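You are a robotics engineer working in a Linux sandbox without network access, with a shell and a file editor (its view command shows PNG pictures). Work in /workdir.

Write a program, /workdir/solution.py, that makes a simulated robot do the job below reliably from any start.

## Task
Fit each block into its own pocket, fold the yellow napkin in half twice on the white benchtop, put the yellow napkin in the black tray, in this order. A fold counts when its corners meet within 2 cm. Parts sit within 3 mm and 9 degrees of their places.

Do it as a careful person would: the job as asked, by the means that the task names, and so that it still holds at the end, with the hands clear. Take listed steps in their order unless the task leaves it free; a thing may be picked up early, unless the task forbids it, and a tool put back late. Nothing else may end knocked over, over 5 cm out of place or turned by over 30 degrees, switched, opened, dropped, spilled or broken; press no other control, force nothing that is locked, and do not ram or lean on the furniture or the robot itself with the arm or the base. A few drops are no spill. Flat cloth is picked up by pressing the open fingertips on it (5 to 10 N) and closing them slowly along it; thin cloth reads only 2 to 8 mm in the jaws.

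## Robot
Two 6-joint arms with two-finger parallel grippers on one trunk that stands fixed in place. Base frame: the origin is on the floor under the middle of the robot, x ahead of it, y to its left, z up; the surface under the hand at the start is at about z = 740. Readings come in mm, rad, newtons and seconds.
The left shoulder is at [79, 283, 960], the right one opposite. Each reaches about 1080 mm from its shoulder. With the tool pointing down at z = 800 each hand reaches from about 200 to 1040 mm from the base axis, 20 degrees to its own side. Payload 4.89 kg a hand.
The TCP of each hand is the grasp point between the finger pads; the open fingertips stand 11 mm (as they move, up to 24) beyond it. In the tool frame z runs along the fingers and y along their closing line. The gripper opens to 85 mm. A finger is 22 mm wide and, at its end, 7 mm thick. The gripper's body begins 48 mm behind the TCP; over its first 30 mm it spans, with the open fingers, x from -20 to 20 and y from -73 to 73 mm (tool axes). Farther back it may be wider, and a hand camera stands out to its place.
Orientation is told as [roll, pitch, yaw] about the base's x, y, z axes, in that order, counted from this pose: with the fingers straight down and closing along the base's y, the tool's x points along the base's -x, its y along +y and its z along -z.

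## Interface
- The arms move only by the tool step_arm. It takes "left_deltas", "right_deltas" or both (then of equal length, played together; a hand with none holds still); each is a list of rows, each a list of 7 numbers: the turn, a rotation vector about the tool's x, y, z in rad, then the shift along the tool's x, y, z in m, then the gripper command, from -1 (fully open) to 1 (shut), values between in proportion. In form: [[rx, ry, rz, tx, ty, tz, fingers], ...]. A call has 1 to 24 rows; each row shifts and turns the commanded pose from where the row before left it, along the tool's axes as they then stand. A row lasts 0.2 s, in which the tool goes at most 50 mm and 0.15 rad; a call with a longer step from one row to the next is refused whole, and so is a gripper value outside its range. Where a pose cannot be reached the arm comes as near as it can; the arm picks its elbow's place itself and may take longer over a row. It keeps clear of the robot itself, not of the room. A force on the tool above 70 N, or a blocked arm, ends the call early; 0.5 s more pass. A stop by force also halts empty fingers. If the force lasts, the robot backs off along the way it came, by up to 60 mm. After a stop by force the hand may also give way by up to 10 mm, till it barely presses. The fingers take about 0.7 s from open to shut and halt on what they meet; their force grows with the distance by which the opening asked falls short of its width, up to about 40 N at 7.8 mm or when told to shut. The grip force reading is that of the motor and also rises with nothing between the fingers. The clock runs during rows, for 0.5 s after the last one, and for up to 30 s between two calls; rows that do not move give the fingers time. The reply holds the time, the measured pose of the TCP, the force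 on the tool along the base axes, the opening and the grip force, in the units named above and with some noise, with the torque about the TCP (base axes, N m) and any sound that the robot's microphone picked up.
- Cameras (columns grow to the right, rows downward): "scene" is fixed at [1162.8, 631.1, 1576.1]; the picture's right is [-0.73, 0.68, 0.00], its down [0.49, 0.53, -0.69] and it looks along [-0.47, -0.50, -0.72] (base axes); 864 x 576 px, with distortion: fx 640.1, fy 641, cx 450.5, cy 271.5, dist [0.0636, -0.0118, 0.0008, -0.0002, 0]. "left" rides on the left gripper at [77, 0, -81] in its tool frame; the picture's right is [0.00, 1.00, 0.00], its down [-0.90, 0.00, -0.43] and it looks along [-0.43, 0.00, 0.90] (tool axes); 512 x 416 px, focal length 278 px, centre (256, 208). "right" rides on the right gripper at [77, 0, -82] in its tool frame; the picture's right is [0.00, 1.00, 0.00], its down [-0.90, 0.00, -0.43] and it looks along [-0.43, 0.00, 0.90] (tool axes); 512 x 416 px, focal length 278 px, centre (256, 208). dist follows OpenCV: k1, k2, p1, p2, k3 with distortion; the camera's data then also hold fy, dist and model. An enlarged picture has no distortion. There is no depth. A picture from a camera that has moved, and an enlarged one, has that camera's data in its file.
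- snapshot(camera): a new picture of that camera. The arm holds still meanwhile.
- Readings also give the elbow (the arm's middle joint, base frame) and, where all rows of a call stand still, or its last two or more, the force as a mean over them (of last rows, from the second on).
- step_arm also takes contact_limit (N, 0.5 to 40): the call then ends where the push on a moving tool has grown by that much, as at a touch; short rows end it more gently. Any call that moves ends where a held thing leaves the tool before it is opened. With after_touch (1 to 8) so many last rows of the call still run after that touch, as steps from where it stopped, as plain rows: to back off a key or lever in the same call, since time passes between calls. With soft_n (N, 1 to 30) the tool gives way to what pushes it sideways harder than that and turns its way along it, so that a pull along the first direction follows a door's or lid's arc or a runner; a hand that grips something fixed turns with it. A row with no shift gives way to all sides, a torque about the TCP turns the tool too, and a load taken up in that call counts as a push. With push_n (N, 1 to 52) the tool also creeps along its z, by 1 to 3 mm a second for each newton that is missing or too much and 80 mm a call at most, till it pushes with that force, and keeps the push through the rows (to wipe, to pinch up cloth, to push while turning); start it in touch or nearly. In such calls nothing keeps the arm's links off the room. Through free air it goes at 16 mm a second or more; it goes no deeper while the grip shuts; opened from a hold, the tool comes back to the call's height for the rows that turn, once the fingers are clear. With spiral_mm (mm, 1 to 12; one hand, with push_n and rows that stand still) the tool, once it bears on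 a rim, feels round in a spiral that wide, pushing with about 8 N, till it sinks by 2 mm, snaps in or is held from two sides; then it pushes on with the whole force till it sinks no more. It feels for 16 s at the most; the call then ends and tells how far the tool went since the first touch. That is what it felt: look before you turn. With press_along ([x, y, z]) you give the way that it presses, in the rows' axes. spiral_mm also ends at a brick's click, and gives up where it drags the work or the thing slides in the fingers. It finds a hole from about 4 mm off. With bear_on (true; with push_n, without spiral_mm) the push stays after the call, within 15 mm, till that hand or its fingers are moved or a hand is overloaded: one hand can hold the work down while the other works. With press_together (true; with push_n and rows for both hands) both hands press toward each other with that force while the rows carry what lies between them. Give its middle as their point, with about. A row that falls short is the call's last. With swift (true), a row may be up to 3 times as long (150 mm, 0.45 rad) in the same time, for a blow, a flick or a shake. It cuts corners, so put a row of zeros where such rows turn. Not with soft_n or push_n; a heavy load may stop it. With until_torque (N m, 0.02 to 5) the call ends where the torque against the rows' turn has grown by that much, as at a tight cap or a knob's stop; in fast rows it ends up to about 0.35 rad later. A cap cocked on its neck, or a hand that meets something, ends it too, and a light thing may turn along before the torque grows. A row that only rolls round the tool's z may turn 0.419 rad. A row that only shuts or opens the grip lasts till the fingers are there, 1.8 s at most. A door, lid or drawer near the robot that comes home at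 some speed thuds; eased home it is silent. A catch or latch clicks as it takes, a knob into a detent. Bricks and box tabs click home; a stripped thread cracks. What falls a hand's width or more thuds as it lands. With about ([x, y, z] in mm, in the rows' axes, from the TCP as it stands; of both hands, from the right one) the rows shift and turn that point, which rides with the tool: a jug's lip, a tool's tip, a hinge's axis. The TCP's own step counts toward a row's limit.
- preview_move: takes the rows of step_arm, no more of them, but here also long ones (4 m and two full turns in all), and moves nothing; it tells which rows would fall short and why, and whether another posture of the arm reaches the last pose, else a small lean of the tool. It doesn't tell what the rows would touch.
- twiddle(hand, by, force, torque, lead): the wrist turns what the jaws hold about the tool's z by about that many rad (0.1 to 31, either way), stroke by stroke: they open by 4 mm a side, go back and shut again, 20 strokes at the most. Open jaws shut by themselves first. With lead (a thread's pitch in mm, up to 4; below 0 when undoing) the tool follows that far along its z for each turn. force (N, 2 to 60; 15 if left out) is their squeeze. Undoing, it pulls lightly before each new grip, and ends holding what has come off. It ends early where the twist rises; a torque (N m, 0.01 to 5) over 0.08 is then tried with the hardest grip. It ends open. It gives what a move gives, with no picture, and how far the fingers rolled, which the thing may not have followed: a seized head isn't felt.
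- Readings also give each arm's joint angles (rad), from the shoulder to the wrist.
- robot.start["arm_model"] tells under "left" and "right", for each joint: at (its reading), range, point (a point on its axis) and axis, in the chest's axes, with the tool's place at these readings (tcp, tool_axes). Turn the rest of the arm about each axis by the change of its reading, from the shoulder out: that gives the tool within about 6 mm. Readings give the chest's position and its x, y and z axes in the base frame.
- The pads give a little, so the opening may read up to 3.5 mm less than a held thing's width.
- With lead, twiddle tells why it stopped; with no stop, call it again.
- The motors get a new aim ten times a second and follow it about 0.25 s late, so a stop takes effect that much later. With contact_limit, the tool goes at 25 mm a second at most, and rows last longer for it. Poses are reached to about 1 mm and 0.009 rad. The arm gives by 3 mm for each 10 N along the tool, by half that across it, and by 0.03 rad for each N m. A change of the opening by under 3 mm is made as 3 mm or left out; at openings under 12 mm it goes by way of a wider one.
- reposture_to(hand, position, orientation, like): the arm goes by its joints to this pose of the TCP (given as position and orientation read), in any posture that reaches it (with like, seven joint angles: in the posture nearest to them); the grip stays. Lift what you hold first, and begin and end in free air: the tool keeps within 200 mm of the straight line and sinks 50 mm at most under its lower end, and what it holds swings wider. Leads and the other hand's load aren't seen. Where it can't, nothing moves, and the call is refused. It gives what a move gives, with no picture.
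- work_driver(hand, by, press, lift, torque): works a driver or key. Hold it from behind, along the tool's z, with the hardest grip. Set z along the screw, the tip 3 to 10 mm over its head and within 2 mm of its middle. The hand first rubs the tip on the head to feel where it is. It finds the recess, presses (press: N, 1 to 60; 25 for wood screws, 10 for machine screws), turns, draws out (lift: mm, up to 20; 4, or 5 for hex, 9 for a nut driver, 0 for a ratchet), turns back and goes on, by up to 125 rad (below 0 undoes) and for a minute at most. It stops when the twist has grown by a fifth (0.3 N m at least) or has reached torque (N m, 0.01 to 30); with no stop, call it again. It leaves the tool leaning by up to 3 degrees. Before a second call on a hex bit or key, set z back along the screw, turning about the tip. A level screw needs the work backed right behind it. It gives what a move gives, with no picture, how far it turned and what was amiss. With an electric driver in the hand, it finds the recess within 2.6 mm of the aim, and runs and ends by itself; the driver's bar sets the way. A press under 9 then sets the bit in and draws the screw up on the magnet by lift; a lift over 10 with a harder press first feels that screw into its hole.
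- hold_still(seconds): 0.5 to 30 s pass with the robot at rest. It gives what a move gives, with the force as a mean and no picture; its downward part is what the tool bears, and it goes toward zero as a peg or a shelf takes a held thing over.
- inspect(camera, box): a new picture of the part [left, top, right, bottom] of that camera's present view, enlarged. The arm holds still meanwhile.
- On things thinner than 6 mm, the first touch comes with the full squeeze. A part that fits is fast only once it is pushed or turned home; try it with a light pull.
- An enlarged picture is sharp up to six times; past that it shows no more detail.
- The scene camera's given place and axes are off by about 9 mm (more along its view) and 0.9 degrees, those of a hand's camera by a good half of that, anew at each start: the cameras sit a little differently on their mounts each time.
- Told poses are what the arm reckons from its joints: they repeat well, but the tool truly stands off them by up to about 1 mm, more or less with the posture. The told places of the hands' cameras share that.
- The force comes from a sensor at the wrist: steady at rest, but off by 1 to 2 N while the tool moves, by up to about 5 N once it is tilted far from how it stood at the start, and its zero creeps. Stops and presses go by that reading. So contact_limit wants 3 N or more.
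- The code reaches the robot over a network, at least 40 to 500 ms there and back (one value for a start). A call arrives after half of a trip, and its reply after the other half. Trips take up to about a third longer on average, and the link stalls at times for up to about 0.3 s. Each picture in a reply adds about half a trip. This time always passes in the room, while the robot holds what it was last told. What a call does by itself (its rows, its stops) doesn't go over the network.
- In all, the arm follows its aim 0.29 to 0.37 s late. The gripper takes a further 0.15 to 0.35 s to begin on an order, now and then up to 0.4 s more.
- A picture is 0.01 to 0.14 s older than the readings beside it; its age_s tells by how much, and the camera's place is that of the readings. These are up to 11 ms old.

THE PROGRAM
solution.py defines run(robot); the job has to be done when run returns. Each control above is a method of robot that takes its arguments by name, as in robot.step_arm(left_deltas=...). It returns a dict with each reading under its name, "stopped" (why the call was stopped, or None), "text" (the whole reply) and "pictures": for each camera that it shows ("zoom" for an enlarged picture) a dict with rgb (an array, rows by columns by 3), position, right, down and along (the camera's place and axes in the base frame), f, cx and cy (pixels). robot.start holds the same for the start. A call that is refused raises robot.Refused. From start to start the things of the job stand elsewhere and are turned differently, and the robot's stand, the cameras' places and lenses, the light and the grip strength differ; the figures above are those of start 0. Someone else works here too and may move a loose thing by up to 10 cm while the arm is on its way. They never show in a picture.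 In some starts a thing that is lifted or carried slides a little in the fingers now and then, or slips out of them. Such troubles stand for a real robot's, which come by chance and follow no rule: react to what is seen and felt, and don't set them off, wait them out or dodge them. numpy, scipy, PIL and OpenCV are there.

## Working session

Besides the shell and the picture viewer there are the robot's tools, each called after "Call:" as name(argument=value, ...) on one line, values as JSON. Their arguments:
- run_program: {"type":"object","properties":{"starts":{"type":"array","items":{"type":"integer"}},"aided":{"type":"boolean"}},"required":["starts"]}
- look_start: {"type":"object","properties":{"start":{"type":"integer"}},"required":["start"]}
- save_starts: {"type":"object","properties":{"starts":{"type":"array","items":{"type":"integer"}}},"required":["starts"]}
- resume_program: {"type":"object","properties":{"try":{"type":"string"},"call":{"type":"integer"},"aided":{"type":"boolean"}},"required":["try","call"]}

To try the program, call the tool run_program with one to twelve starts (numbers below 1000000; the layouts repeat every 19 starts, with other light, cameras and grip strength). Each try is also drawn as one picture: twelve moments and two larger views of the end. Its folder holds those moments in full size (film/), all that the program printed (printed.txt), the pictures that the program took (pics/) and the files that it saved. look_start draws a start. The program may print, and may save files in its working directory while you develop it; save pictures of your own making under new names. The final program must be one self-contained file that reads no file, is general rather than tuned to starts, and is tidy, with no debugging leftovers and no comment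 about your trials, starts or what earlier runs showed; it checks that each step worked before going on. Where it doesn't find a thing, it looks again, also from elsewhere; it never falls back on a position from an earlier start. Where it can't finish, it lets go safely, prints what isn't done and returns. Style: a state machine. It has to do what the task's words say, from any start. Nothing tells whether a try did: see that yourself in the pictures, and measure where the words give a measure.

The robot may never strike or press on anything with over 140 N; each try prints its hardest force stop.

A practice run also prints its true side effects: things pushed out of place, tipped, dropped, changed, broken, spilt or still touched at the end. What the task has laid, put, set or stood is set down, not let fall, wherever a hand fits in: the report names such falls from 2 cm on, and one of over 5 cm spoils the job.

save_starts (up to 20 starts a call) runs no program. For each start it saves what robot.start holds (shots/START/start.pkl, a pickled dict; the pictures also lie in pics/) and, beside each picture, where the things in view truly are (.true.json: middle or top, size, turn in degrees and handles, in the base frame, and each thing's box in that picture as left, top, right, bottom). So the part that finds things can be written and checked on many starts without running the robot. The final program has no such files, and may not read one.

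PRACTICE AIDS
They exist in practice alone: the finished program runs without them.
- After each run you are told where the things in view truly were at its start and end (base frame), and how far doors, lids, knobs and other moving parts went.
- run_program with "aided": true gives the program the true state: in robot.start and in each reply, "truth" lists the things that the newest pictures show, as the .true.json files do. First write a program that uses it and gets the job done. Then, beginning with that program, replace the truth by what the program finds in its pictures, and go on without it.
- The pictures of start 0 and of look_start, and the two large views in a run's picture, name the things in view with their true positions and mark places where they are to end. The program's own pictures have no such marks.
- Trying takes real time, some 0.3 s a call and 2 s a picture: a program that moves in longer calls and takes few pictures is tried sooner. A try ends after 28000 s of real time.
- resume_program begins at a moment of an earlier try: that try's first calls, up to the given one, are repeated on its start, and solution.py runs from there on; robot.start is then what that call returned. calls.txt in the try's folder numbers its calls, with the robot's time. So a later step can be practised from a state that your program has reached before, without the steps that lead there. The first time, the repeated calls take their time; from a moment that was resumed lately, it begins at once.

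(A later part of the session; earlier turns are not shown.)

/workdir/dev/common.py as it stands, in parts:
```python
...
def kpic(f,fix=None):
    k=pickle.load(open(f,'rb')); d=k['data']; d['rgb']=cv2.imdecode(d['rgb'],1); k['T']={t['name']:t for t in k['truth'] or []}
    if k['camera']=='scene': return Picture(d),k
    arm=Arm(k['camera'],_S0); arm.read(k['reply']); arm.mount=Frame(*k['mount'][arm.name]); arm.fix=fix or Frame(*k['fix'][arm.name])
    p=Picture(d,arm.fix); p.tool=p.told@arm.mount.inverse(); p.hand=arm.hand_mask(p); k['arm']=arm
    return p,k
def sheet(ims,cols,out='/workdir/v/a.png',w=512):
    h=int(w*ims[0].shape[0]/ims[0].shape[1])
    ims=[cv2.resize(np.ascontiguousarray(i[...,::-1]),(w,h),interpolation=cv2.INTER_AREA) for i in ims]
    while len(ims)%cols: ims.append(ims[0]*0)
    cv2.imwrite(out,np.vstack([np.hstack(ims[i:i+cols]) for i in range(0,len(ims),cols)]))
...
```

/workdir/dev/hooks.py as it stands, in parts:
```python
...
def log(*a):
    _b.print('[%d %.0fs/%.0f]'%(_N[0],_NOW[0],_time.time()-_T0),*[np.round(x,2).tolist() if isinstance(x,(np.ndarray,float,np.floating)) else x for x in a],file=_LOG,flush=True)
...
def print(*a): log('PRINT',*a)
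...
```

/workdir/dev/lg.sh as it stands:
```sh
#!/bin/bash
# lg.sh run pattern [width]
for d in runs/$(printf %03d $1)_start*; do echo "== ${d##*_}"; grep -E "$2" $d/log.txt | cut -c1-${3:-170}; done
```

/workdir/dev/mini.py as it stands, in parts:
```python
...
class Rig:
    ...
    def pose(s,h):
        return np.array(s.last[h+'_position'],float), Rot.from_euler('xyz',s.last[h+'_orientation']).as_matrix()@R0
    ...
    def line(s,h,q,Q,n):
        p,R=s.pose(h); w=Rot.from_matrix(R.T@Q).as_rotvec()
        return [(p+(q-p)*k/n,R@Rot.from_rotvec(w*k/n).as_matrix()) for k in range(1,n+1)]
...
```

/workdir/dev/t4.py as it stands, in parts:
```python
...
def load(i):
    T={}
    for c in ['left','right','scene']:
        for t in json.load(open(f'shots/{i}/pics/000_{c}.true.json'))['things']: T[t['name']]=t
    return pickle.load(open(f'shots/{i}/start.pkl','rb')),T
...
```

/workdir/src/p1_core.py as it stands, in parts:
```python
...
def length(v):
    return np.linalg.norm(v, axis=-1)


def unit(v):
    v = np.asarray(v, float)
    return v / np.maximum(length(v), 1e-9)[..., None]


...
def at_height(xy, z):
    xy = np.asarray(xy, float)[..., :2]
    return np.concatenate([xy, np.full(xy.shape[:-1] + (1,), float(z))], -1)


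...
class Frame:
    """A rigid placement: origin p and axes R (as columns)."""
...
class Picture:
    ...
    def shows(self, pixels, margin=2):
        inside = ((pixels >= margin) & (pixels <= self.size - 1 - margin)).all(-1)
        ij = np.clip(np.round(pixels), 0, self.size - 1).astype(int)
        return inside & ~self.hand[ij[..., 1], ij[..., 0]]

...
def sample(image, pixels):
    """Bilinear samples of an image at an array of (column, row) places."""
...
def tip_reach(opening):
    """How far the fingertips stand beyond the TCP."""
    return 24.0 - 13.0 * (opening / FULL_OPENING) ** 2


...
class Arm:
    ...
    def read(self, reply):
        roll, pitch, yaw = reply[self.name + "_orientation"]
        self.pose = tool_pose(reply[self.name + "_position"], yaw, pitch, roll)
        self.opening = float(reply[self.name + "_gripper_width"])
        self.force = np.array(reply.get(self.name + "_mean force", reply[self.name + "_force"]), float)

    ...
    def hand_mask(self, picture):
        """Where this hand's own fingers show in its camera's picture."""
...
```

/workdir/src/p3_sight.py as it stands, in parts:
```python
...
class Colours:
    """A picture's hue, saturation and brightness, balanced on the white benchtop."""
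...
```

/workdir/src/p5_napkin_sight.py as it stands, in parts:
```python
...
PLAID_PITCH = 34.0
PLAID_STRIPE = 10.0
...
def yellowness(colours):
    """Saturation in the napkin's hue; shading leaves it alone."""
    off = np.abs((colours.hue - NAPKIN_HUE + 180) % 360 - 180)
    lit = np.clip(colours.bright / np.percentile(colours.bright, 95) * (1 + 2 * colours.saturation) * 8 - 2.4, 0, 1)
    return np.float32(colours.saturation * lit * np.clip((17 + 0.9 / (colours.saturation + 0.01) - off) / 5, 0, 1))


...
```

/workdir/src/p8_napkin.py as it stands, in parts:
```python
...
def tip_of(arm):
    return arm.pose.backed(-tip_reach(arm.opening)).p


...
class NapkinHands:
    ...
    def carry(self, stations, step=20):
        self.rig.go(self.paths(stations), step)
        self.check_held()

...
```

```bash
cd /workdir && dev/lg.sh 30 'PT |BACK|PRINT|CRASH|NAP start' 260 | sed -E 's/, /,/g'
```

```text
== start15
[3 502s/8] NAP start [[915,-20,744],[596,-30,759],[598,-357,756],[917,-350,741]] open 0.97 top 759.0
[9 514s/24] PT hem 1 0.5 roll 0.02 F 10 soft | tq,roll [(36,13),(14,3),(13,4)] drift [0.0,-0.3] moved +y,-y None w None
[16 524s/39] PT hem 1 0.5 roll -0.02 F 10 soft | tq,roll [(-27,-16),(-22,-9),(1,-2)] drift [-0.3,0.2] moved +y,-y None w None
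[23 535s/54] PT hem 1 0.5 roll 0.02 F 10 man | tq,roll [(27,13),(24,3),(5,0)] drift [0.4,0.8] moved +y,-y None w None
[31 547s/71] PT hem 1 0.5 roll -0.02 F 10 man | tq,roll [(-24,-14),(-12,-7),(-10,-7),(-4,-4)] drift [0.2,0.3] moved +y,-y None w None
[42 566s/106] PT hem 1 0.5 roll 0.01 F 10 man | tq,roll [(21,5),(14,2),(2,0),(-1,2)] drift [0.7,0.5] moved +y,-y [20,17] w 1.9
[44 568s/109] BACK [4,3,5,5]
[53 592s/149] PT hem 0 0.5 roll -0.01 F 10 man | tq,roll [(-33,-5),(-4,2),(0,-2)] drift [0.6,0.1] moved +y,-y [22,15] w 3.0
[55 593s/152] BACK [2,11,3,7]
[66 620s/191] PT hem 2 0.5 roll 0.01 F 10 soft2 | tq,roll [(26,7),(-6,0),(-8,0),(4,-5)] drift [0.0,0.1] moved +y,-y [20,21] w 2.2
[68 622s/194] BACK [9,8,11,10]
[78 649s/236] PT hem 3 0.5 roll -0.01 F 10 soft2 | tq,roll [(-11,-5),(0,-3),(-6,-3),(-4,0)] drift [0.0,0.3] moved +y,-y [16,21] w 2.2
[80 650s/238] BACK [5,4,3,8]
[88 668s/269] PT hem 1 0.3 roll 0 F 7 none | tq,roll [(2,0),(-4,5)] drift [0.0,0.0] moved +y,-y [25,18] w 1.9
[90 670s/271] BACK [6,2,26,7]
[98 690s/302] PT hem 0 0.3 roll 0 F 10 none | tq,roll [(-14,0),(1,1)] drift [0.1,0.0] moved +y,-y [19,18] w 3.0
[100 692s/305] BACK [2,27,1,1]
[109 719s/342] PT hem 2 0.3 roll 0.01 F 10 none | tq,roll [(35,5),(17,5)] drift [0.0,-0.1] moved +y,-y [19,25] w 2.2
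[111 720s/344] BACK [9,9,9,24]
[119 744s/382] PT hem 1 0.7 roll -0.01 F 10 none | tq,roll [(-8,-3),(3,-5)] drift [0.2,0.4] moved +y,-y [21,23] w 2.2
[121 745s/384] BACK [1,24,2,0]
[130 767s/420] PT hem 0 0.7 roll 0 F 10 man | tq,roll [(-22,-2),(-1,0),(-4,0)] drift [0.2,0.0] moved +y,-y [28,22] w 3.3
[132 769s/423] BACK [26,9,2,14]
[142 795s/460] PT hem 2 0.7 roll 0 F 10 man | tq,roll [(11,0),(6,0),(6,3)] drift [0.1,0.0] moved +y,-y [23,3] w 0.7
[144 796s/462] BACK [18,0,11,4]
```

```bash
cd /workdir && python3 dev/sh.py 6 330 30_15 a,b,c x; python3 - <<'E'
import cv2
im=cv2.imread('/workdir/v/a.png'); print(im.shape); cv2.imwrite('/workdir/v/a.png',im[:268*4])
E
cat dev/common.py
```

```text
(1340, 1980, 3)
import json,pickle,glob,sys,os,time
for _f in sorted(glob.glob('/workdir/src/p*.py')): exec(compile(open(_f).read(),_f,'exec'))
def start(i):
    T={}
    for c in ['left','right','scene']:
        for t in json.load(open(f'/workdir/shots/{i}/pics/000_{c}.true.json'))['things']: T[t['name']]=t
    return pickle.load(open(f'/workdir/shots/{i}/start.pkl','rb')),T
def tblock(sh,t):
    R=turn(np.radians(t['yaw'])); c=(sh.section.max(0)+sh.section.min(0))/2
    return Frame(np.array(t['centre'])-R@at_height(c,0),R)
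def tboard(t): return Frame(at_height(t['centre'],760),turn(np.radians(t['yaw'])))
_S0=start(0)[0]
def kpic(f,fix=None):
    k=pickle.load(open(f,'rb')); d=k['data']; d['rgb']=cv2.imdecode(d['rgb'],1); k['T']={t['name']:t for t in k['truth'] or []}
    if k['camera']=='scene': return Picture(d),k
    arm=Arm(k['camera'],_S0); arm.read(k['reply']); arm.mount=Frame(*k['mount'][arm.name]); arm.fix=fix or Frame(*k['fix'][arm.name])
    p=Picture(d,arm.fix); p.tool=p.told@arm.mount.inverse(); p.hand=arm.hand_mask(p); k['arm']=arm
    return p,k
def sheet(ims,cols,out='/workdir/v/a.png',w=512):
    h=int(w*ims[0].shape[0]/ims[0].shape[1])
    ims=[cv2.resize(np.ascontiguousarray(i[...,::-1]),(w,h),interpolation=cv2.INTER_AREA) for i in ims]
    while len(ims)%cols: ims.append(ims[0]*0)
    cv2.imwrite(out,np.vstack([np.hstack(ims[i:i+cols]) for i in range(0,len(ims),cols)]))
def text(im,s,y=16): cv2.putText(im,s,(4,y),0,.5,(0,255,0),1); return im
```

View /workdir/v/a.png

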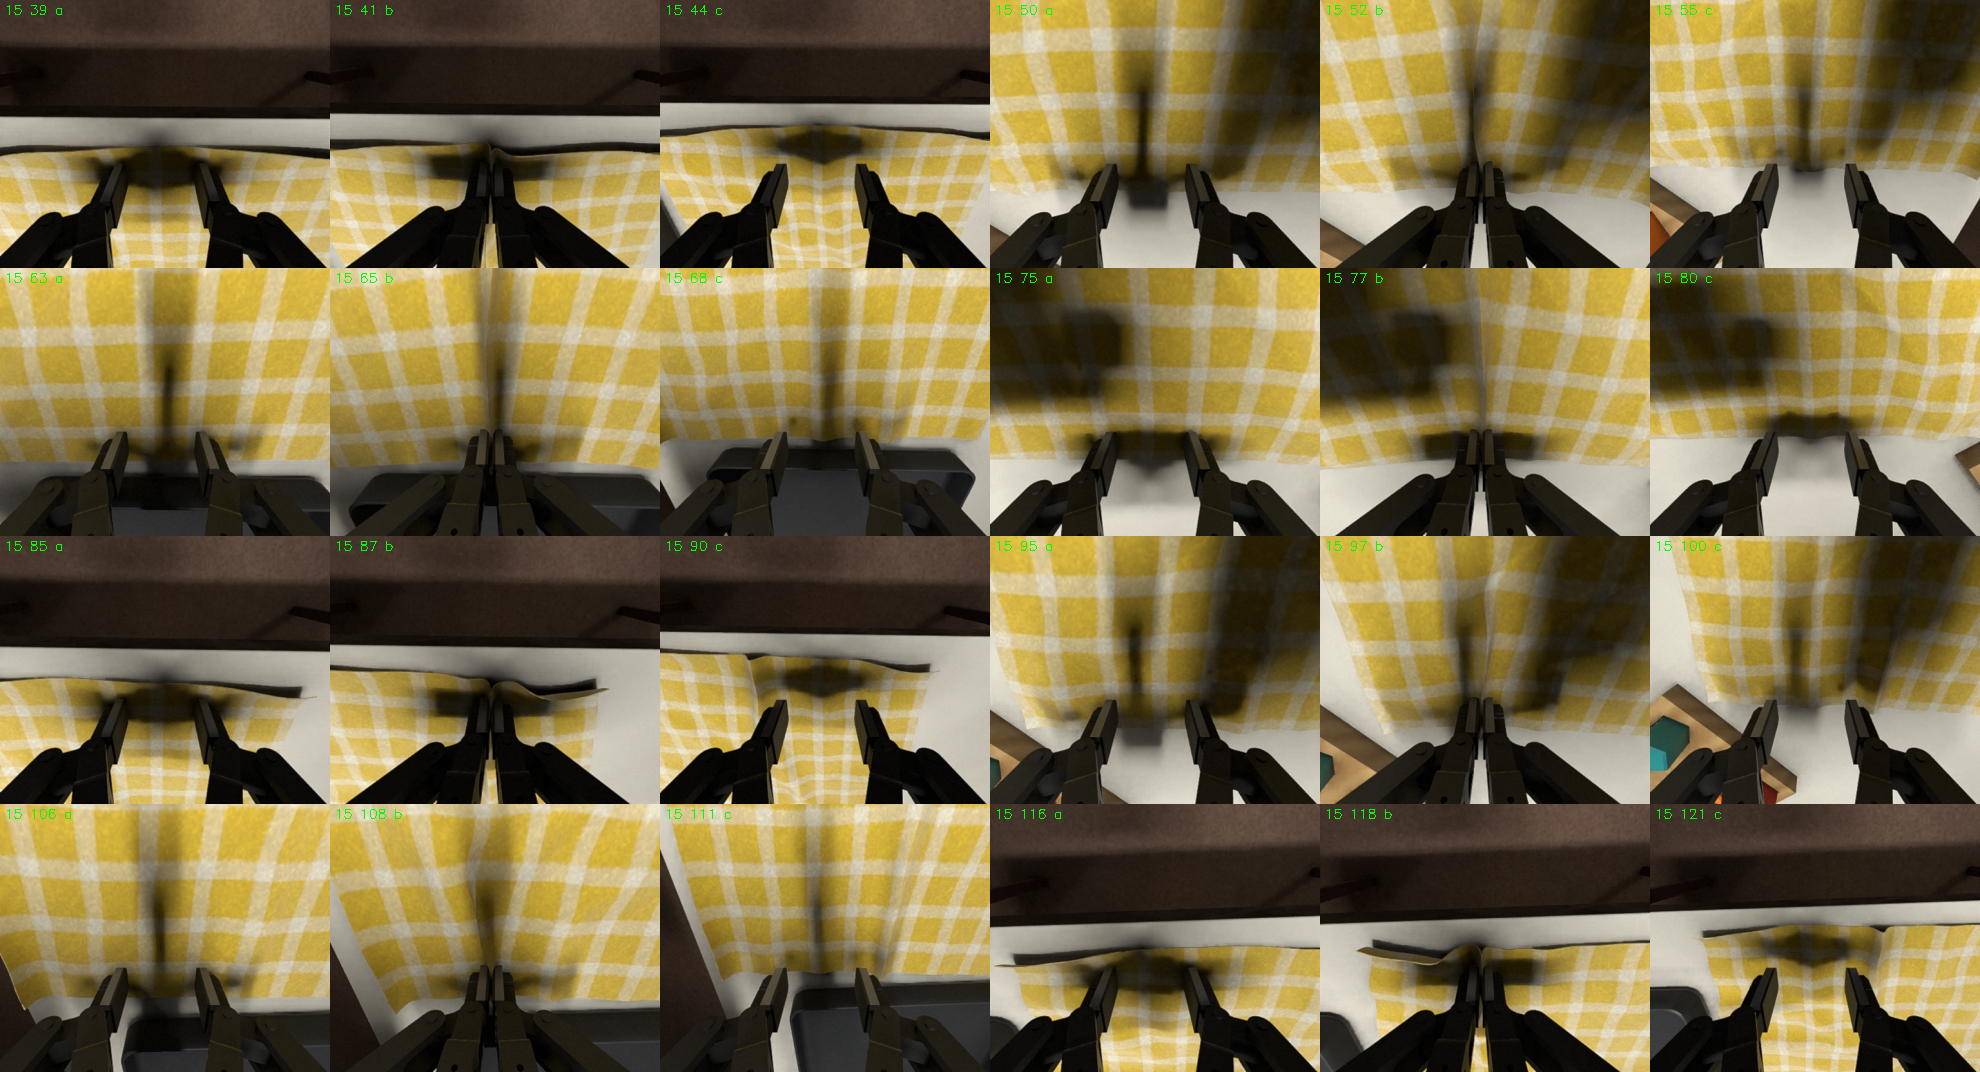

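```bash
cd /workdir && cat src/p6_survey.py; sed -n 1,75p src/p3_sight.py
```

```text
# ---------------------------------------------------------------- what is known of the bench

SIDEWAYS = -np.pi / 2


class Scene:
    """Where things stand, and the looking with the left hand's camera that finds it out."""

    def __init__(self, rig):
        self.rig, self.arm = rig, rig.left
        self.tints = {name: bench_tint(picture) for name, picture in rig.lens.items()}
        self.board = self.tray = self.front = self.napkin = None
        self.loose, self.seated = {}, set()

    def blocks(self, but=None):
        frames = {**self.loose, **{shape: shape.seat(self.board) for shape in self.seated}}
        return {shape: frame for shape, frame in frames.items() if shape is not but}

    def obstacles(self, but=None):
        """Points on the hard things that stand on the bench."""
        points = [frame.carry(BLOCK_POINTS[shape]) for shape, frame in self.blocks(but).items()]
        return np.vstack([self.board.carry(BOARD_POINTS), self.tray.carry(TRAY_POINTS), *points])

    def napkin_points(self):
        return at_height(self.napkin.plan.places[::3, ::3][self.napkin.depth[::3, ::3] > 6], BENCH_Z + 22)

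    def look(self, points=None):
        picture = self.rig.view(self.arm, points)
        return picture, Colours(picture, self.tints[self.arm.name])

    def look_from(self, pose, points=None):
        self.rig.travel(self.arm, self.arm.drawn_in(pose))
        return self.look(points)

    def hint(self, spot):
        picture = self.rig.overview()
        return spot(picture, Colours(picture, self.tints["scene"]))

    def search(self, thing, spot, hint, yaw=0.0):
        """Look for a thing near a hint, then all over the bench; gives what `spot` makes of it."""
        sides = (350, 100, 550, -150) if yaw == 0 else (-50, -250, 200, 450)
        places = [(x, y) for y in sides for x in (620, 850, 420)]
        if hint is not None:
            places = [hint[:2], hint[:2] - (60, 0)] + places
        for place in places:
            found = spot(*self.look_from(self.arm.facing(at_height(place, BENCH_Z), 400, yaw)))
            if found is not None:
                return found
        raise Trouble(f"{thing} is nowhere to be seen")

    # The fixed things

    def find_board(self):
        def spot(picture, colours):
            for guess in (self.board, spot_board(picture, colours)):
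                if guess is not None:
                    hiding = {shape: shape.seat(guess) for shape in self.seated}
                    fit = fit_board(picture, guess, hiding, freedoms((5, 5, 5), (0.01, 0.01, 0.06)), (6, 4, 2.5, 1.5, 1))
                    if fit.support > 0.4:
                        return Frame(at_height(fit.frame.p, BENCH_Z + BOARD_HEIGHT), turn(fit.frame.yaw))
            return None

        hint = self.board or self.hint(spot_board)
        self.board = self.search("the board", spot, hint and hint.p)

    def calibrate(self):
        """Find how the camera truly sits on the hand, from several views of the board."""
        arm, middle = self.arm, self.board.p
        azimuth = arm.posture(tool_pose(middle)).azimuth
        poses = [arm.facing(middle + (-170, y, 0), 330, 0.0) for y in (140, -110)]
        poses += [arm.facing(middle, distance, azimuth + swing)
                  for swing, distance in ((0, 260), (1.5, 170), (0, 170), (-1.5, 170))]
        sightings = []
        for pose in poses:
            picture, _ = self.look_from(pose, self.board.carry(BOARD_CORNERS * 1.25))
            fit = fit_board(picture, self.board, {}, freedoms((8, 8, 8), (0.015, 0.015, 0.04)), (14, 9, 6, 4, 2.5, 1.5, 1))
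            if fit.support > 0.45:
                sightings.append((picture, fit.matches))
        if len(sightings) < 5:
            raise Trouble("the board was not made out in enough views")
        fix, board, residue = camera_fix(sightings, self.board)
        if residue > 0.35:
            raise Trouble("the views of the board disagree")
        arm.fix, self.board = fix, board

    def find_front(self):
        hint = self.hint(bench_front)
        self.front = self.search("the bench's front edge", bench_front, hint and np.array([max(hint + 40, 380), 100]))

    def spot_tray(self, picture, colours):
        return track_tray(picture, colours, self.tray, morph(yellowness(colours) > 0.15, cv2.MORPH_DILATE, 4))

    def find_tray(self):
        hint = self.tray or self.hint(spot_tray)
        self.tray = self.search("the tray", self.spot_tray, hint and hint.p + (0, 170, 0), SIDEWAYS)

    # The blocks

    def hiding(self, picture, shape, frame):
        """Where other blocks stand in front of one."""
        distance = length(frame.p - picture.camera.p)
        return blocks_mask(picture, {s: f for s, f in self.blocks(shape).items() if length(f.p - picture.camera.p) < distance})

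    def shows_seated(self, picture, colours, shape):
        """Whether a picture shows a block down in its pocket. The pocket's floor has the block's colour too."""
        seat = shape.seat(self.board)
        hidden = self.hiding(picture, shape, seat)
        whole = picture.outline_mask(seat.carry(shape.corners))
        proud = whole & ~hidden & ~picture.hand & ~picture.outline_mask(self.board.carry(at_height(grown(shape.rim, 1.5), 0)))
        if proud.sum() <= 0.2 * whole.sum() or colours.of_block(shape, 36 * picture.scale_at(seat.p), 1)[proud].mean() < 0.35:
            return False
        fit = fit_block(picture, shape, seat, freedoms((1, 1, 4), (0.03, 0.03, 0.05)), (4, 2, 1), hidden, inner=True)
        return fit.support > 0.42 and length(fit.frame.p - seat.p) < 3.0 and fit.frame.lean < 0.09

    def check_pockets(self):
        """Look at the board from two sides to see which blocks sit in their pockets."""
        self.find_board()
        azimuth = self.arm.posture(tool_pose(self.board.p)).azimuth
        found = set()
        for swing in (0.0, 1.2, -1.2):
            pose = self.arm.facing(self.board.p, 210, azimuth + swing)
            picture, colours = self.look_from(pose, self.board.carry(prism(BOARD_OUTLINE * 1.1, -BOARD_HEIGHT, 30)))
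            fit = fit_board(picture, self.board, self.blocks())
            if fit.support > 0.4:
                self.board = fit.frame
            found |= {shape for shape in SHAPES if shape not in found and self.shows_seated(picture, colours, shape)}
            if swing and found >= self.seated or len(found) == len(SHAPES):
                break
        self.seated = found
        self.loose = {shape: frame for shape, frame in self.loose.items() if shape not in found}

    def find_blocks(self):
        """Find the blocks whose places are not known, looking from as many places as it takes."""
        wanted = [shape for shape in SHAPES if shape not in self.blocks()]
        near = [(self.front + x, y) for x in (70, 250) for y in (390, 130)]
        wider = [(self.front + x, y) for y in (600, -120, 260) for x in (40, 220, 400)]
        best = {}
        for count, place in enumerate(near + [self.board.p[:2] - (70, 0)] + wider):
            enough = 0.75 if count < 5 else 0.55
            wanted = [shape for shape in wanted if shape not in best or best[shape].support < enough]
            if not wanted:
                break
            picture, colours = self.look_from(self.arm.facing(at_height(place, BENCH_Z), 270, 0.0))
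            middle = picture.on_level(picture.size * (0.5, 0.4), BENCH_Z)
            for shape in wanted:
                fit = find_block(picture, colours, shape, self.board, middle, 380, self.blocks())
                if fit and (shape not in best or fit.support > best[shape].support):
                    best[shape] = fit
        self.loose.update({shape: fit.frame for shape, fit in best.items()})

    def track(self, shape, least):
        """Look closely at a loose block; gives its frame, or None if it is no longer where it was."""
        frame = self.loose[shape]
        picture, colours = self.look(frame.carry(shape.corners * 1.8))
        hidden = self.hiding(picture, shape, frame)
        fit = fit_block(picture, shape, frame, on_level(3, 0.1 * (shape.ways < 8)), (4, 2, 1), hidden)
        return fit.frame if fit.support * colour_share(picture, colours, shape, fit.frame, hidden) > least else None

    def refind(self, shape):
        """Look for a block round the place where it was; it counts as lost if it isn't there."""
        last = self.loose.pop(shape)
        pose = self.arm.facing(at_height(last.p, BENCH_Z) - (30, 0, 0), 210, 0.0)
        fit = find_block(*self.look_from(pose), shape, self.board, last.p, 170, self.blocks())
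        if fit and fit.support > 0.55:
            self.loose[shape] = fit.frame

    # The napkin

    def spot_napkin(self, picture, colours, plan=WORKSPACE):
        excluded = blocks_mask(picture, self.blocks()) | picture.outline_mask(self.board.carry(BOARD_CORNERS * 1.02))
        return see_cloth(picture, colours, plan, excluded)

    def find_napkin(self, hint=None):
        """See the whole napkin from above, and the tray too if it shows."""
        def spot(picture, colours):
            self.tray = self.spot_tray(picture, colours) or self.tray
            return self.spot_napkin(picture, colours)

        if hint is None:
            hint = getattr(self.napkin or self.hint(self.spot_napkin), "middle", None)
        rough = self.search("the napkin", spot, hint, SIDEWAYS)
        for distance, yaw, ahead in ((430, SIDEWAYS, 50), (500, SIDEWAYS, 90), (470, 0.0, 70), (520, -0.8, 70), (None, 0, 0)):
            if rough.whole:
                box = prism(rough.outline + 30 * unit(rough.outline - rough.middle), BENCH_Z, BENCH_Z + 30)
                reach = np.ptp(rough.outline, axis=0) / 2 + 40
                cloth = self.spot_napkin(*self.look(box), Plan(rough.middle - reach, rough.middle + reach, 1.25))
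                if cloth and cloth.whole:
                    self.napkin = cloth
                    return cloth
            if distance:
                target = at_height(rough.middle - ahead * towards(yaw), BENCH_Z)
                rough = spot(*self.look_from(self.arm.facing(target, distance, yaw))) or rough
        raise Trouble("part of the napkin stays hidden")
# ---------------------------------------------------------------- colours

def disc(radius):
    size = 2 * max(1, int(round(radius))) + 1
    return cv2.getStructuringElement(cv2.MORPH_ELLIPSE, (size, size))


def morph(mask, operation, radius):
    return cv2.morphologyEx(np.uint8(mask), operation, disc(radius)) > 0


def blobs(mask, least=1):
    """The connected parts of a mask, the largest first."""
    count, labels, stats, _ = cv2.connectedComponentsWithStats(np.uint8(mask), connectivity=4)
    order = sorted(range(1, count), key=lambda k: -stats[k, cv2.CC_STAT_AREA])
    return [labels == k for k in order if stats[k, cv2.CC_STAT_AREA] >= least]


def hue_and_saturation(rgb):
    r, g, b = np.moveaxis(rgb / rgb.sum(-1, keepdims=True), -1, 0)
    x, y = 2 * r - g - b, np.sqrt(3) * (g - b)
    return np.degrees(np.arctan2(y, x)), np.hypot(x, y)


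def bench_tint(picture):
    """The white benchtop's colour as this camera shows it, from a picture that is mostly of the bench."""
    pixels = np.stack(np.meshgrid(*(np.arange(0, n, 4) for n in picture.size)), -1)
    places = picture.on_level(pixels, BENCH_Z)
    rgb = picture.rgb[::4, ::4][(length(places[..., :2]) < 1250) & (places[..., 0] > 200)] + 1.0
    rgb = rgb[rgb.min(1) >= np.percentile(rgb.min(1), 75)]
    return np.median(rgb / rgb.mean(1, keepdims=True), 0)


class Colours:
    """A picture's hue, saturation and brightness, balanced on the white benchtop."""

    def __init__(self, picture, tint):
        smooth = cv2.GaussianBlur(np.float32(picture.rgb), (0, 0), 0.9)
        rgb = smooth / np.float32(tint) + 1.5
        plain = (hue_and_saturation(rgb)[1] < 0.1) & (rgb.min(2) > 0.6 * np.percentile(rgb.min(2), 97))
        if plain.mean() > 0.15:
            own = np.median(rgb[plain], 0)
            rgb = rgb / (own / own.mean())
        self.hue, self.saturation = hue_and_saturation(rgb)
        self.bright = np.float32(rgb.mean(2))
        self.free = ~picture.hand

    def near(self, hue, spread, least):
        return (np.abs((self.hue - hue + 180) % 360 - 180) < spread) & (self.saturation > least) & self.free

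    def wood(self):
        return self.near(31, 11, 0.17) & (self.saturation < 0.47)

    def bench(self):
        return (self.saturation < 0.13) & (self.bright > 0.3 * np.percentile(self.bright, 95)) & self.free

    def darker(self, ratio, radius):
        """Grey pixels darker than their surroundings."""
        size = 2 * int(radius) + 1
        around = cv2.morphologyEx(self.bright, cv2.MORPH_CLOSE, np.ones((size, size), np.uint8))
        return (self.bright < ratio * around) & (self.saturation < 0.16) & self.free

    def of_block(self, shape, radius, leniency=2):
        """Pixels of a block's colour, judged strictly (0) to leniently (2)."""
        if shape.colour is None:
            return self.darker((0.3, 0.48, 0.68)[leniency], radius)
        hue, least = shape.colour
        spread = 10.5 if 0 < hue < 60 else 21
        return self.near(hue, spread, least * (1.3, 1.0, 0.6)[leniency])


# ---------------------------------------------------------------- fitting models to edges

Edges = namedtuple("Edges", "points tangents sided")
Matches = namedtuple("Matches", "points normals targets seen")
```

```bash
cd /workdir && cat > dev/ph.py <<'E'
def jaw_middle(picture, colours, opening):
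    """Sideways error of the camera's place, from where the dark fingertips show."""
    shifts=np.arange(-9,9.1,0.25); tip=tip_reach(opening)
    def level(gap):
        pts=np.array([(11,s*(opening/2+g),tip-z) for s in (-1,1) for g in gap for z in (2,5,8)],float)
        return sample(np.log(colours.bright+3),picture.pixels(picture.tool.carry(pts+shifts[:,None,None]*(0,1,0)))).mean(1)
    return shifts[(level((-1,-2,-3))-level((1,2,3))).argmax()]
def stripes_beside(picture, yellow, tip, out, inward, near=14):
    d=near+np.arange(0,52,1.0); x=np.arange(-4,30,2.0)
    pixels=picture.pixels(tip+d[:,None]*out+x[:,None,None]*inward)
    v=sample(yellow,pixels); w=picture.shows(pixels)*1.0
    v=(v-(v*w).sum(1,keepdims=True)/np.maximum(w.sum(1,keepdims=True),1))*w
    ph=np.arange(0,PLAID_PITCH,0.5); sk=np.arange(-0.3,0.31,0.05)
    off=np.abs((d-ph[:,None,None,None]-sk[:,None,None]*x[:,None]+PLAID_PITCH/2)%PLAID_PITCH-PLAID_PITCH/2)
    t=np.clip((off-PLAID_STRIPE/2)/4,-.5,.5); t=(t-(t*w).sum(-1,keepdims=True)/np.maximum(w.sum(1,keepdims=True),1))*w
    s=(t*v).sum((2,3))/np.sqrt((t*t).sum((2,3))*(v*v).sum()+1e-9)
    i,j=np.unravel_index(s.argmax(),s.shape)
    return ph[i],sk[j],s.max(),w.mean()
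E
cat > dev/t1.py <<'E'
exec(open('dev/common.py').read()); exec(open('dev/ph.py').read())
ims=[]
for f in sorted(glob.glob('runs/030_start15/k/*.pkl')):
    p,k=kpic(f)
    if k['tag'] not in 'ab' or not k['tag']: continue
    arm=k['arm']; C=Colours(p,k['tint']); Y=yellowness(C)
    O=np.array(k['T']['yellow napkin']['own_corners'])
    y=at_height(unit(arm.pose.R[:2,1]),0); x=at_height(unit(arm.pose.R[:2,0]),0)
    if k['tag']=='a': e=jaw_middle(p,C,arm.opening)
    tip=at_height(tip_of(arm),741)+e*y; inward=x*np.sign((O.mean(0)-tip)@x)
    Y=np.float32(C.saturation)
    r=[stripes_beside(p,Y,tip,s*y,inward,near=14 if k['tag']=='b' else 0) for s in (1,-1)]
    if k['tag']=='a': ra=r; sa=(r[0][0]+r[1][0]+17)%34-17
    else: print(f[-7:-4],'e',e,'sumA %.1f'%sa,'moved',[(ra[i][0]-r[i][0]+4)%34-4 for i in (0,1)],'q',[round(v[2],2) for v in ra+r],'sk',[round(v[1],2) for v in r],'w',[round(v[3],2) for v in r])
    g=tip+np.arange(-90,90,.5)[:,None]*y+np.arange(-25,45,.5)[:,None,None]*inward
    im=sample(p.rgb,p.pixels(g)); im=np.uint8(np.clip(255*(im/np.percentile(im,99))**.6,0,255))
    for i,s in enumerate((1,-1)):
        for n in range(3): u=int(180+2*s*(r[i][0]+34*n)); cv2.line(im,(u,50),(int(u+s*r[i][1]*60),110),(255,0,0),1)
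    cv2.line(im,(180,0),(180,140),(0,255,0),1); ims.append(im)
sheet(ims,4,w=450)
E
python3 dev/t1.py
```

```text
041 e -9.0 sumA -2.0 moved [np.float64(21.5), np.float64(19.5)] q [np.float64(0.83), np.float64(0.68), np.float64(0.82), np.float64(0.74)] sk [np.float64(-0.1), np.float64(0.15)] w [np.float64(0.55), np.float64(0.79)]
052 e -6.0 sumA -4.5 moved [np.float64(22.5), np.float64(16.0)] q [np.float64(0.87), np.float64(0.72), np.float64(0.89), np.float64(0.86)] sk [np.float64(0.2), np.float64(0.1)] w [np.float64(0.94), np.float64(1.0)]
065 e 1.25 sumA -3.5 moved [np.float64(16.0), np.float64(21.5)] q [np.float64(0.87), np.float64(0.9), np.float64(0.89), np.float64(0.88)] sk [np.float64(0.05), np.float64(0.1)] w [np.float64(1.0), np.float64(0.99)]
077 e 3.75 sumA -5.0 moved [np.float64(19.0), np.float64(19.0)] q [np.float64(0.78), np.float64(0.87), np.float64(0.84), np.float64(0.83)] sk [np.float64(0.15), np.float64(0.15)] w [np.float64(1.0), np.float64(0.98)]
087 e 9.0 sumA -2.5 moved [np.float64(22.0), np.float64(20.0)] q [np.float64(0.63), np.float64(0.95), np.float64(0.76), np.float64(0.74)] sk [np.float64(0.05), np.float64(0.15)] w [np.float64(0.79), np.float64(0.54)]
097 e -6.25 sumA -3.5 moved [np.float64(19.5), np.float64(15.5)] q [np.float64(0.79), np.float64(0.78), np.float64(0.85), np.float64(0.8)] sk [np.float64(0.1), np.float64(0.1)] w [np.float64(0.94), np.float64(1.0)]
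108 e -5.75 sumA -2.5 moved [np.float64(13.5), np.float64(24.0)] q [np.float64(0.89), np.float64(0.91), np.float64(0.83), np.float64(0.87)] sk [np.float64(0.1), np.float64(0.15)] w [np.float64(0.96), np.float64(1.0)]
118 e 1.75 sumA -5.5 moved [np.float64(17.0), np.float64(19.5)] q [np.float64(0.64), np.float64(0.87), np.float64(0.62), np.float64(0.74)] sk [np.float64(-0.05), np.float64(0.15)] w [np.float64(0.73), np.float64(0.68)]
129 e -8.75 sumA -2.0 moved [np.float64(20.5), np.float64(16.5)] q [np.float64(0.84), np.float64(0.93), np.float64(0.84), np.float64(0.51)] sk [np.float64(0.15), np.float64(0.25)] w [np.float64(0.92), np.float64(1.0)]
141 e 1.0 sumA -2.0 moved [np.float64(19.0), np.float64(17.0)] q [np.float64(0.89), np.float64(0.92), np.float64(0.72), np.float64(0.8)] sk [np.float64(0.1), np.float64(0.2)] w [np.float64(1.0), np.float64(1.0)]
```

View /workdir/v/a.png

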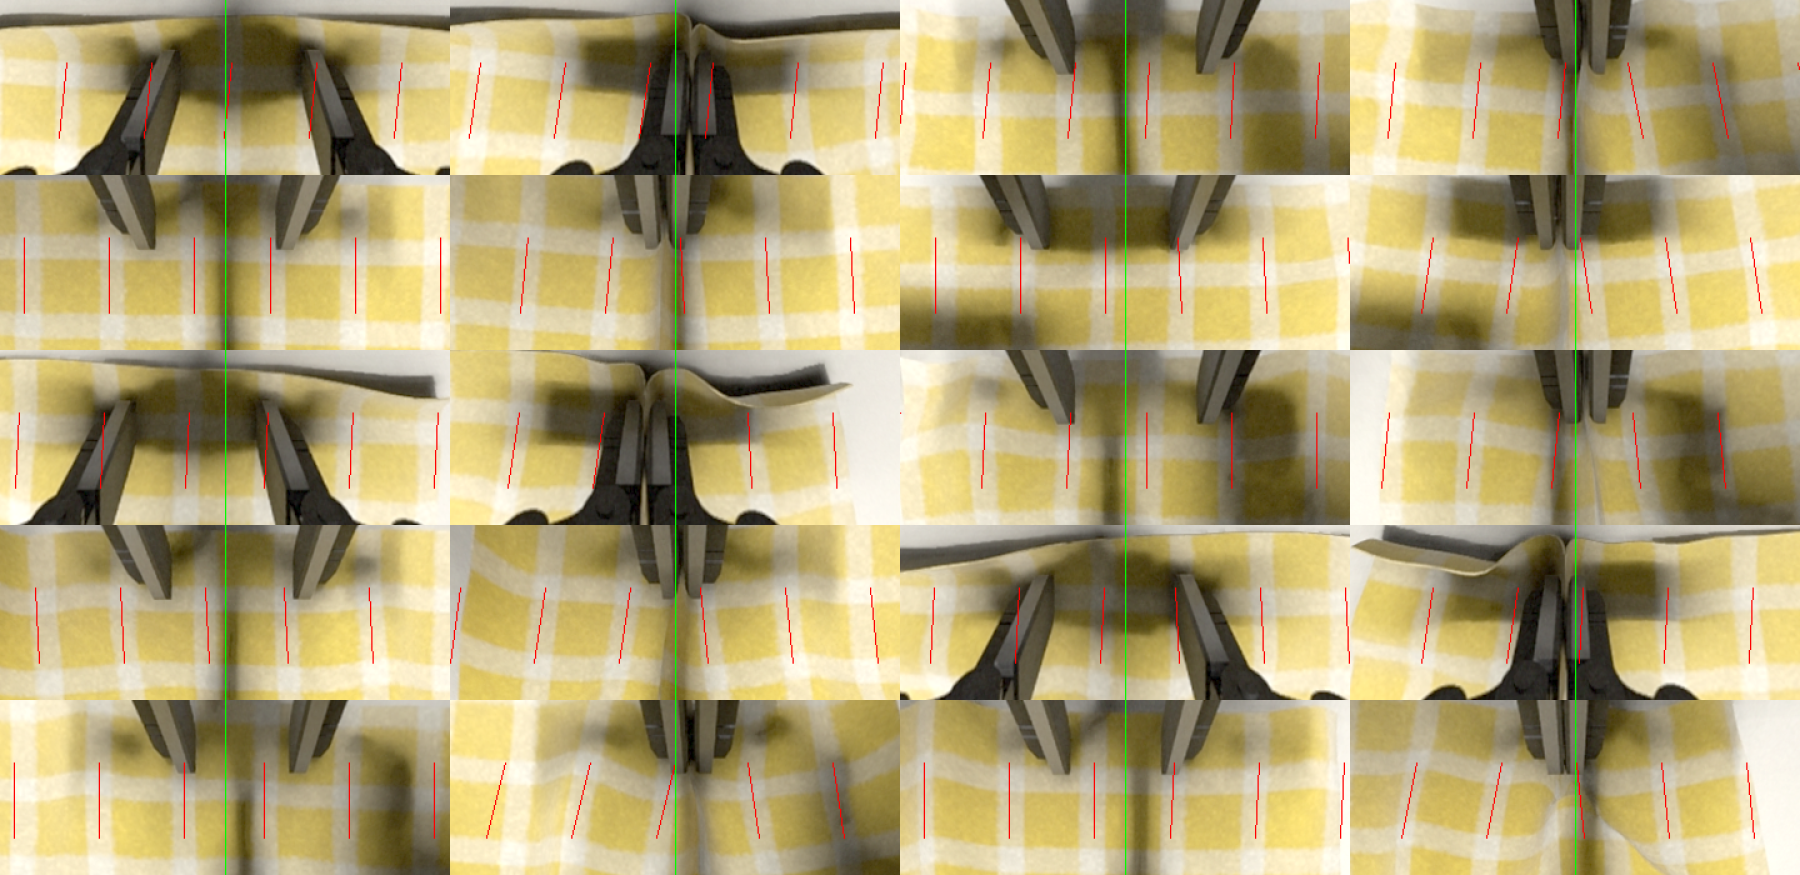

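```bash
cd /workdir && cat > dev/t1.py <<'E'
exec(open('dev/common.py').read()); exec(open('dev/ph.py').read())
fix=Frame([-2.7,0,-4.5])
for f in sorted(glob.glob('runs/030_start15/k/*.pkl')):
    p,k=kpic(f,fix)
    if k['tag'] not in 'ab' or not k['tag']: continue
    if k['tag']=='a':
        best=[]
    arm=k['arm']; C=Colours(p,k['tint']); Y=np.float32(C.saturation)
    O=np.array(k['T']['yellow napkin']['own_corners'])
    y=at_height(unit(arm.pose.R[:2,1]),0); x=at_height(unit(arm.pose.R[:2,0]),0)
    tip=at_height(tip_of(arm),741)-5.4*y*0; inward=x*np.sign((O.mean(0)-tip)@x)
    p.camera=p.told@Frame([2.7,0,-4.5]); p.hand=arm.hand_mask(p)
    r=[stripes_beside(p,Y,tip,s*y,inward,near=14 if k['tag']=='b' else 0) for s in (1,-1)]
    d=np.sort(length((O-tip)[:,:2]))[:2]; side=[(round(float((c-tip)@y))) for c in O[np.argsort(length(O-tip))[:2]]]
    print(f[-7:-4],k['tag'],'phi+,phi-',r[0][0],r[1][0],'sum',(r[0][0]+r[1][0])%34,'half diff mod17',((r[0][0]-r[1][0])/2)%17,'corners',sorted(side),'w',arm.opening)
E
python3 dev/t1.py
```

```text
039 a phi+,phi- 29.5 4.0 sum 33.5 half diff mod17 12.75 corners [-164, 163] w 50.3
041 b phi+,phi- 9.0 18.5 sum 27.5 half diff mod17 12.25 corners [-147, 143] w 1.9
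050 a phi+,phi- 6.0 26.0 sum 32.0 half diff mod17 7.0 corners [-159, 159] w 50.3
052 b phi+,phi- 20.0 9.0 sum 29.0 half diff mod17 5.5 corners [-144, 137] w 3.0
063 a phi+,phi- 23.5 9.5 sum 33.0 half diff mod17 7.0 corners [-161, 161] w 49.6
065 b phi+,phi- 8.0 22.5 sum 30.5 half diff mod17 9.75 corners [-141, 140] w 2.2
075 a phi+,phi- 31.5 2.0 sum 33.5 half diff mod17 14.75 corners [-163, 163] w 50.3
077 b phi+,phi- 11.0 17.5 sum 28.5 half diff mod17 13.75 corners [-142, 147] w 2.2
085 a phi+,phi- 30.5 3.0 sum 33.5 half diff mod17 13.75 corners [-232, 100] w 50.0
087 b phi+,phi- 8.5 18.5 sum 27.0 half diff mod17 12.0 corners [-214, 75] w 1.9
095 a phi+,phi- 5.5 26.5 sum 32.0 half diff mod17 6.5 corners [-96, 225] w 50.3
097 b phi+,phi- 21.0 10.5 sum 31.5 half diff mod17 5.25 corners [-77, 206] w 3.0
106 a phi+,phi- 22.5 11.5 sum 0.0 half diff mod17 5.5 corners [-98, 225] w 50.3
108 b phi+,phi- 8.5 22.5 sum 31.0 half diff mod17 10.0 corners [-72, 206] w 2.2
116 a phi+,phi- 29.0 4.5 sum 33.5 half diff mod17 12.25 corners [-99, 230] w 50.7
118 b phi+,phi- 9.0 19.0 sum 28.0 half diff mod17 12.0 corners [-76, 210] w 2.2
127 a phi+,phi- 10.0 25.0 sum 1.0 half diff mod17 9.5 corners [-229, 99] w 38.5
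129 b phi+,phi- 24.5 8.5 sum 33.0 half diff mod17 8.0 corners [-207, 71] w 3.3
139 a phi+,phi- 23.5 10.0 sum 33.5 half diff mod17 6.75 corners [-216, 92] w 37.7
141 b phi+,phi- 6.0 27.5 sum 33.5 half diff mod17 6.25 corners [-213, 69] w 0.7
```

```bash
cd /workdir
ls -t dev | head -30; dev/lg.sh 21 'NAP|PRINT|GAPS|LEDGE|begin' 200 | head -20; ls runs/021_start15/k; python3 - <<'E'
import pickle,glob
for f in sorted(glob.glob('/workdir/runs/021_start15/k/*.pkl')):
    k=pickle.load(open(f,'rb')); print(f[-7:-4],k['tag'],k['camera'],end='; ')
E
```

```text
t1.py
ph.py
x6.py
x5.py
x4.py
x3.py
hooks.py
ed.py
pv.py
L.sh
last.py
var.py
x2.py
z1.py
resume.py
y1.py
y3.py
y2.py
w3.py
x1.py
xh.py
w2.py
w1.py
smoke.py
res.py
lg.sh
tail.py
v5.py
v4.py
v3.py
== start15
[0 0s/255] begin 16:01:20
[3 570s/267] NAP a_up [[769, 3, 748], [762, 12, 751], [795, -313, 741], [767, -326, 741]] open 0.52 top 755.0
[3 570s/267] GAPS fold1 3d [11, 317, 329, 326, 338, 30] 2d [11, 317, 329, 326, 338, 30]
[9 579s/276] NAP  [[769, 3, 748], [762, 12, 751], [795, -313, 741], [767, -326, 741]] open 0.52 top 755.0
003.pkl
006.pkl
008.pkl
009.pkl
013.pkl
015.pkl
017.pkl
022.pkl
025.pkl
027.pkl
029.pkl
034.pkl
037.pkl
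039.pkl
041.pkl
046.pkl
003 a_up scene; 006 a_look left; 008 a_look left; 009 a_look left; 013 l0 scene; 015 l0 scene; 017 l0 scene; 022 l0 scene; 025 l1 scene; 027 l1 scene; 029 l1 scene; 034 l1 scene; 037 l2 scene; 039 l2 scene; 041 l2 scene; 046 l2 scene; 
```

```bash
cd /workdir && python3 dev/sh.py 4 480 21_15 9,13,15,17,22,25,27,29 x; cat dev/var.py | head -60; dev/lg.sh 11 'NAP|GAPS' 200 | head
```

```text
VARIANTS=[(40,30,14,100,16,6,50),(34,22,10,90,16,6,42),(46,36,18,110,16,6,58),(40,24,14,95,30,4,46)]
== start15
[1 0s/4] NAP begin [[915, -20, 744], [596, -30, 759], [598, -357, 756], [917, -350, 741]] open 0.97 top 759.0
[8 519s/67] NAP a_hang [[888, -15, 767], [872, -19, 768], [871, -352, 764], [876, -344, 764]] open 0.09 top 928.0
[10 522s/82] NAP a_touch [[886, -21, 741], [850, -28, 741], [871, -353, 741], [879, -347, 741]] open 0.31 top 857.0
[12 525s/101] NAP a_low [[797, -15, 746], [783, -36, 741], [799, -352, 741], [799, -348, 742]] open 0.48 top 766.0
[19 529s/121] NAP a_up [[798, -15, 746], [783, -36, 741], [799, -352, 741], [799, -348, 742]] open 0.49 top 752.0
[19 529s/121] GAPS fold1 3d [26, 337, 333, 316, 312, 4] 2d [25, 337, 333, 316, 312, 4]
[25 538s/133] NAP  [[798, -15, 746], [783, -36, 741], [799, -352, 741], [799, -348, 742]] open 0.49 top 752.0
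[32 552s/172] NAP b_pinched [[827, -55, 744], [790, -47, 741], [795, -347, 741], [793, -318, 743]] open 0.46 top 774.0
[34 556s/193] NAP b_hang [[776, -46, 767], [787, -22, 741], [659, -186, 741], [730, -71, 767]] open 0.21 top 923.0
```

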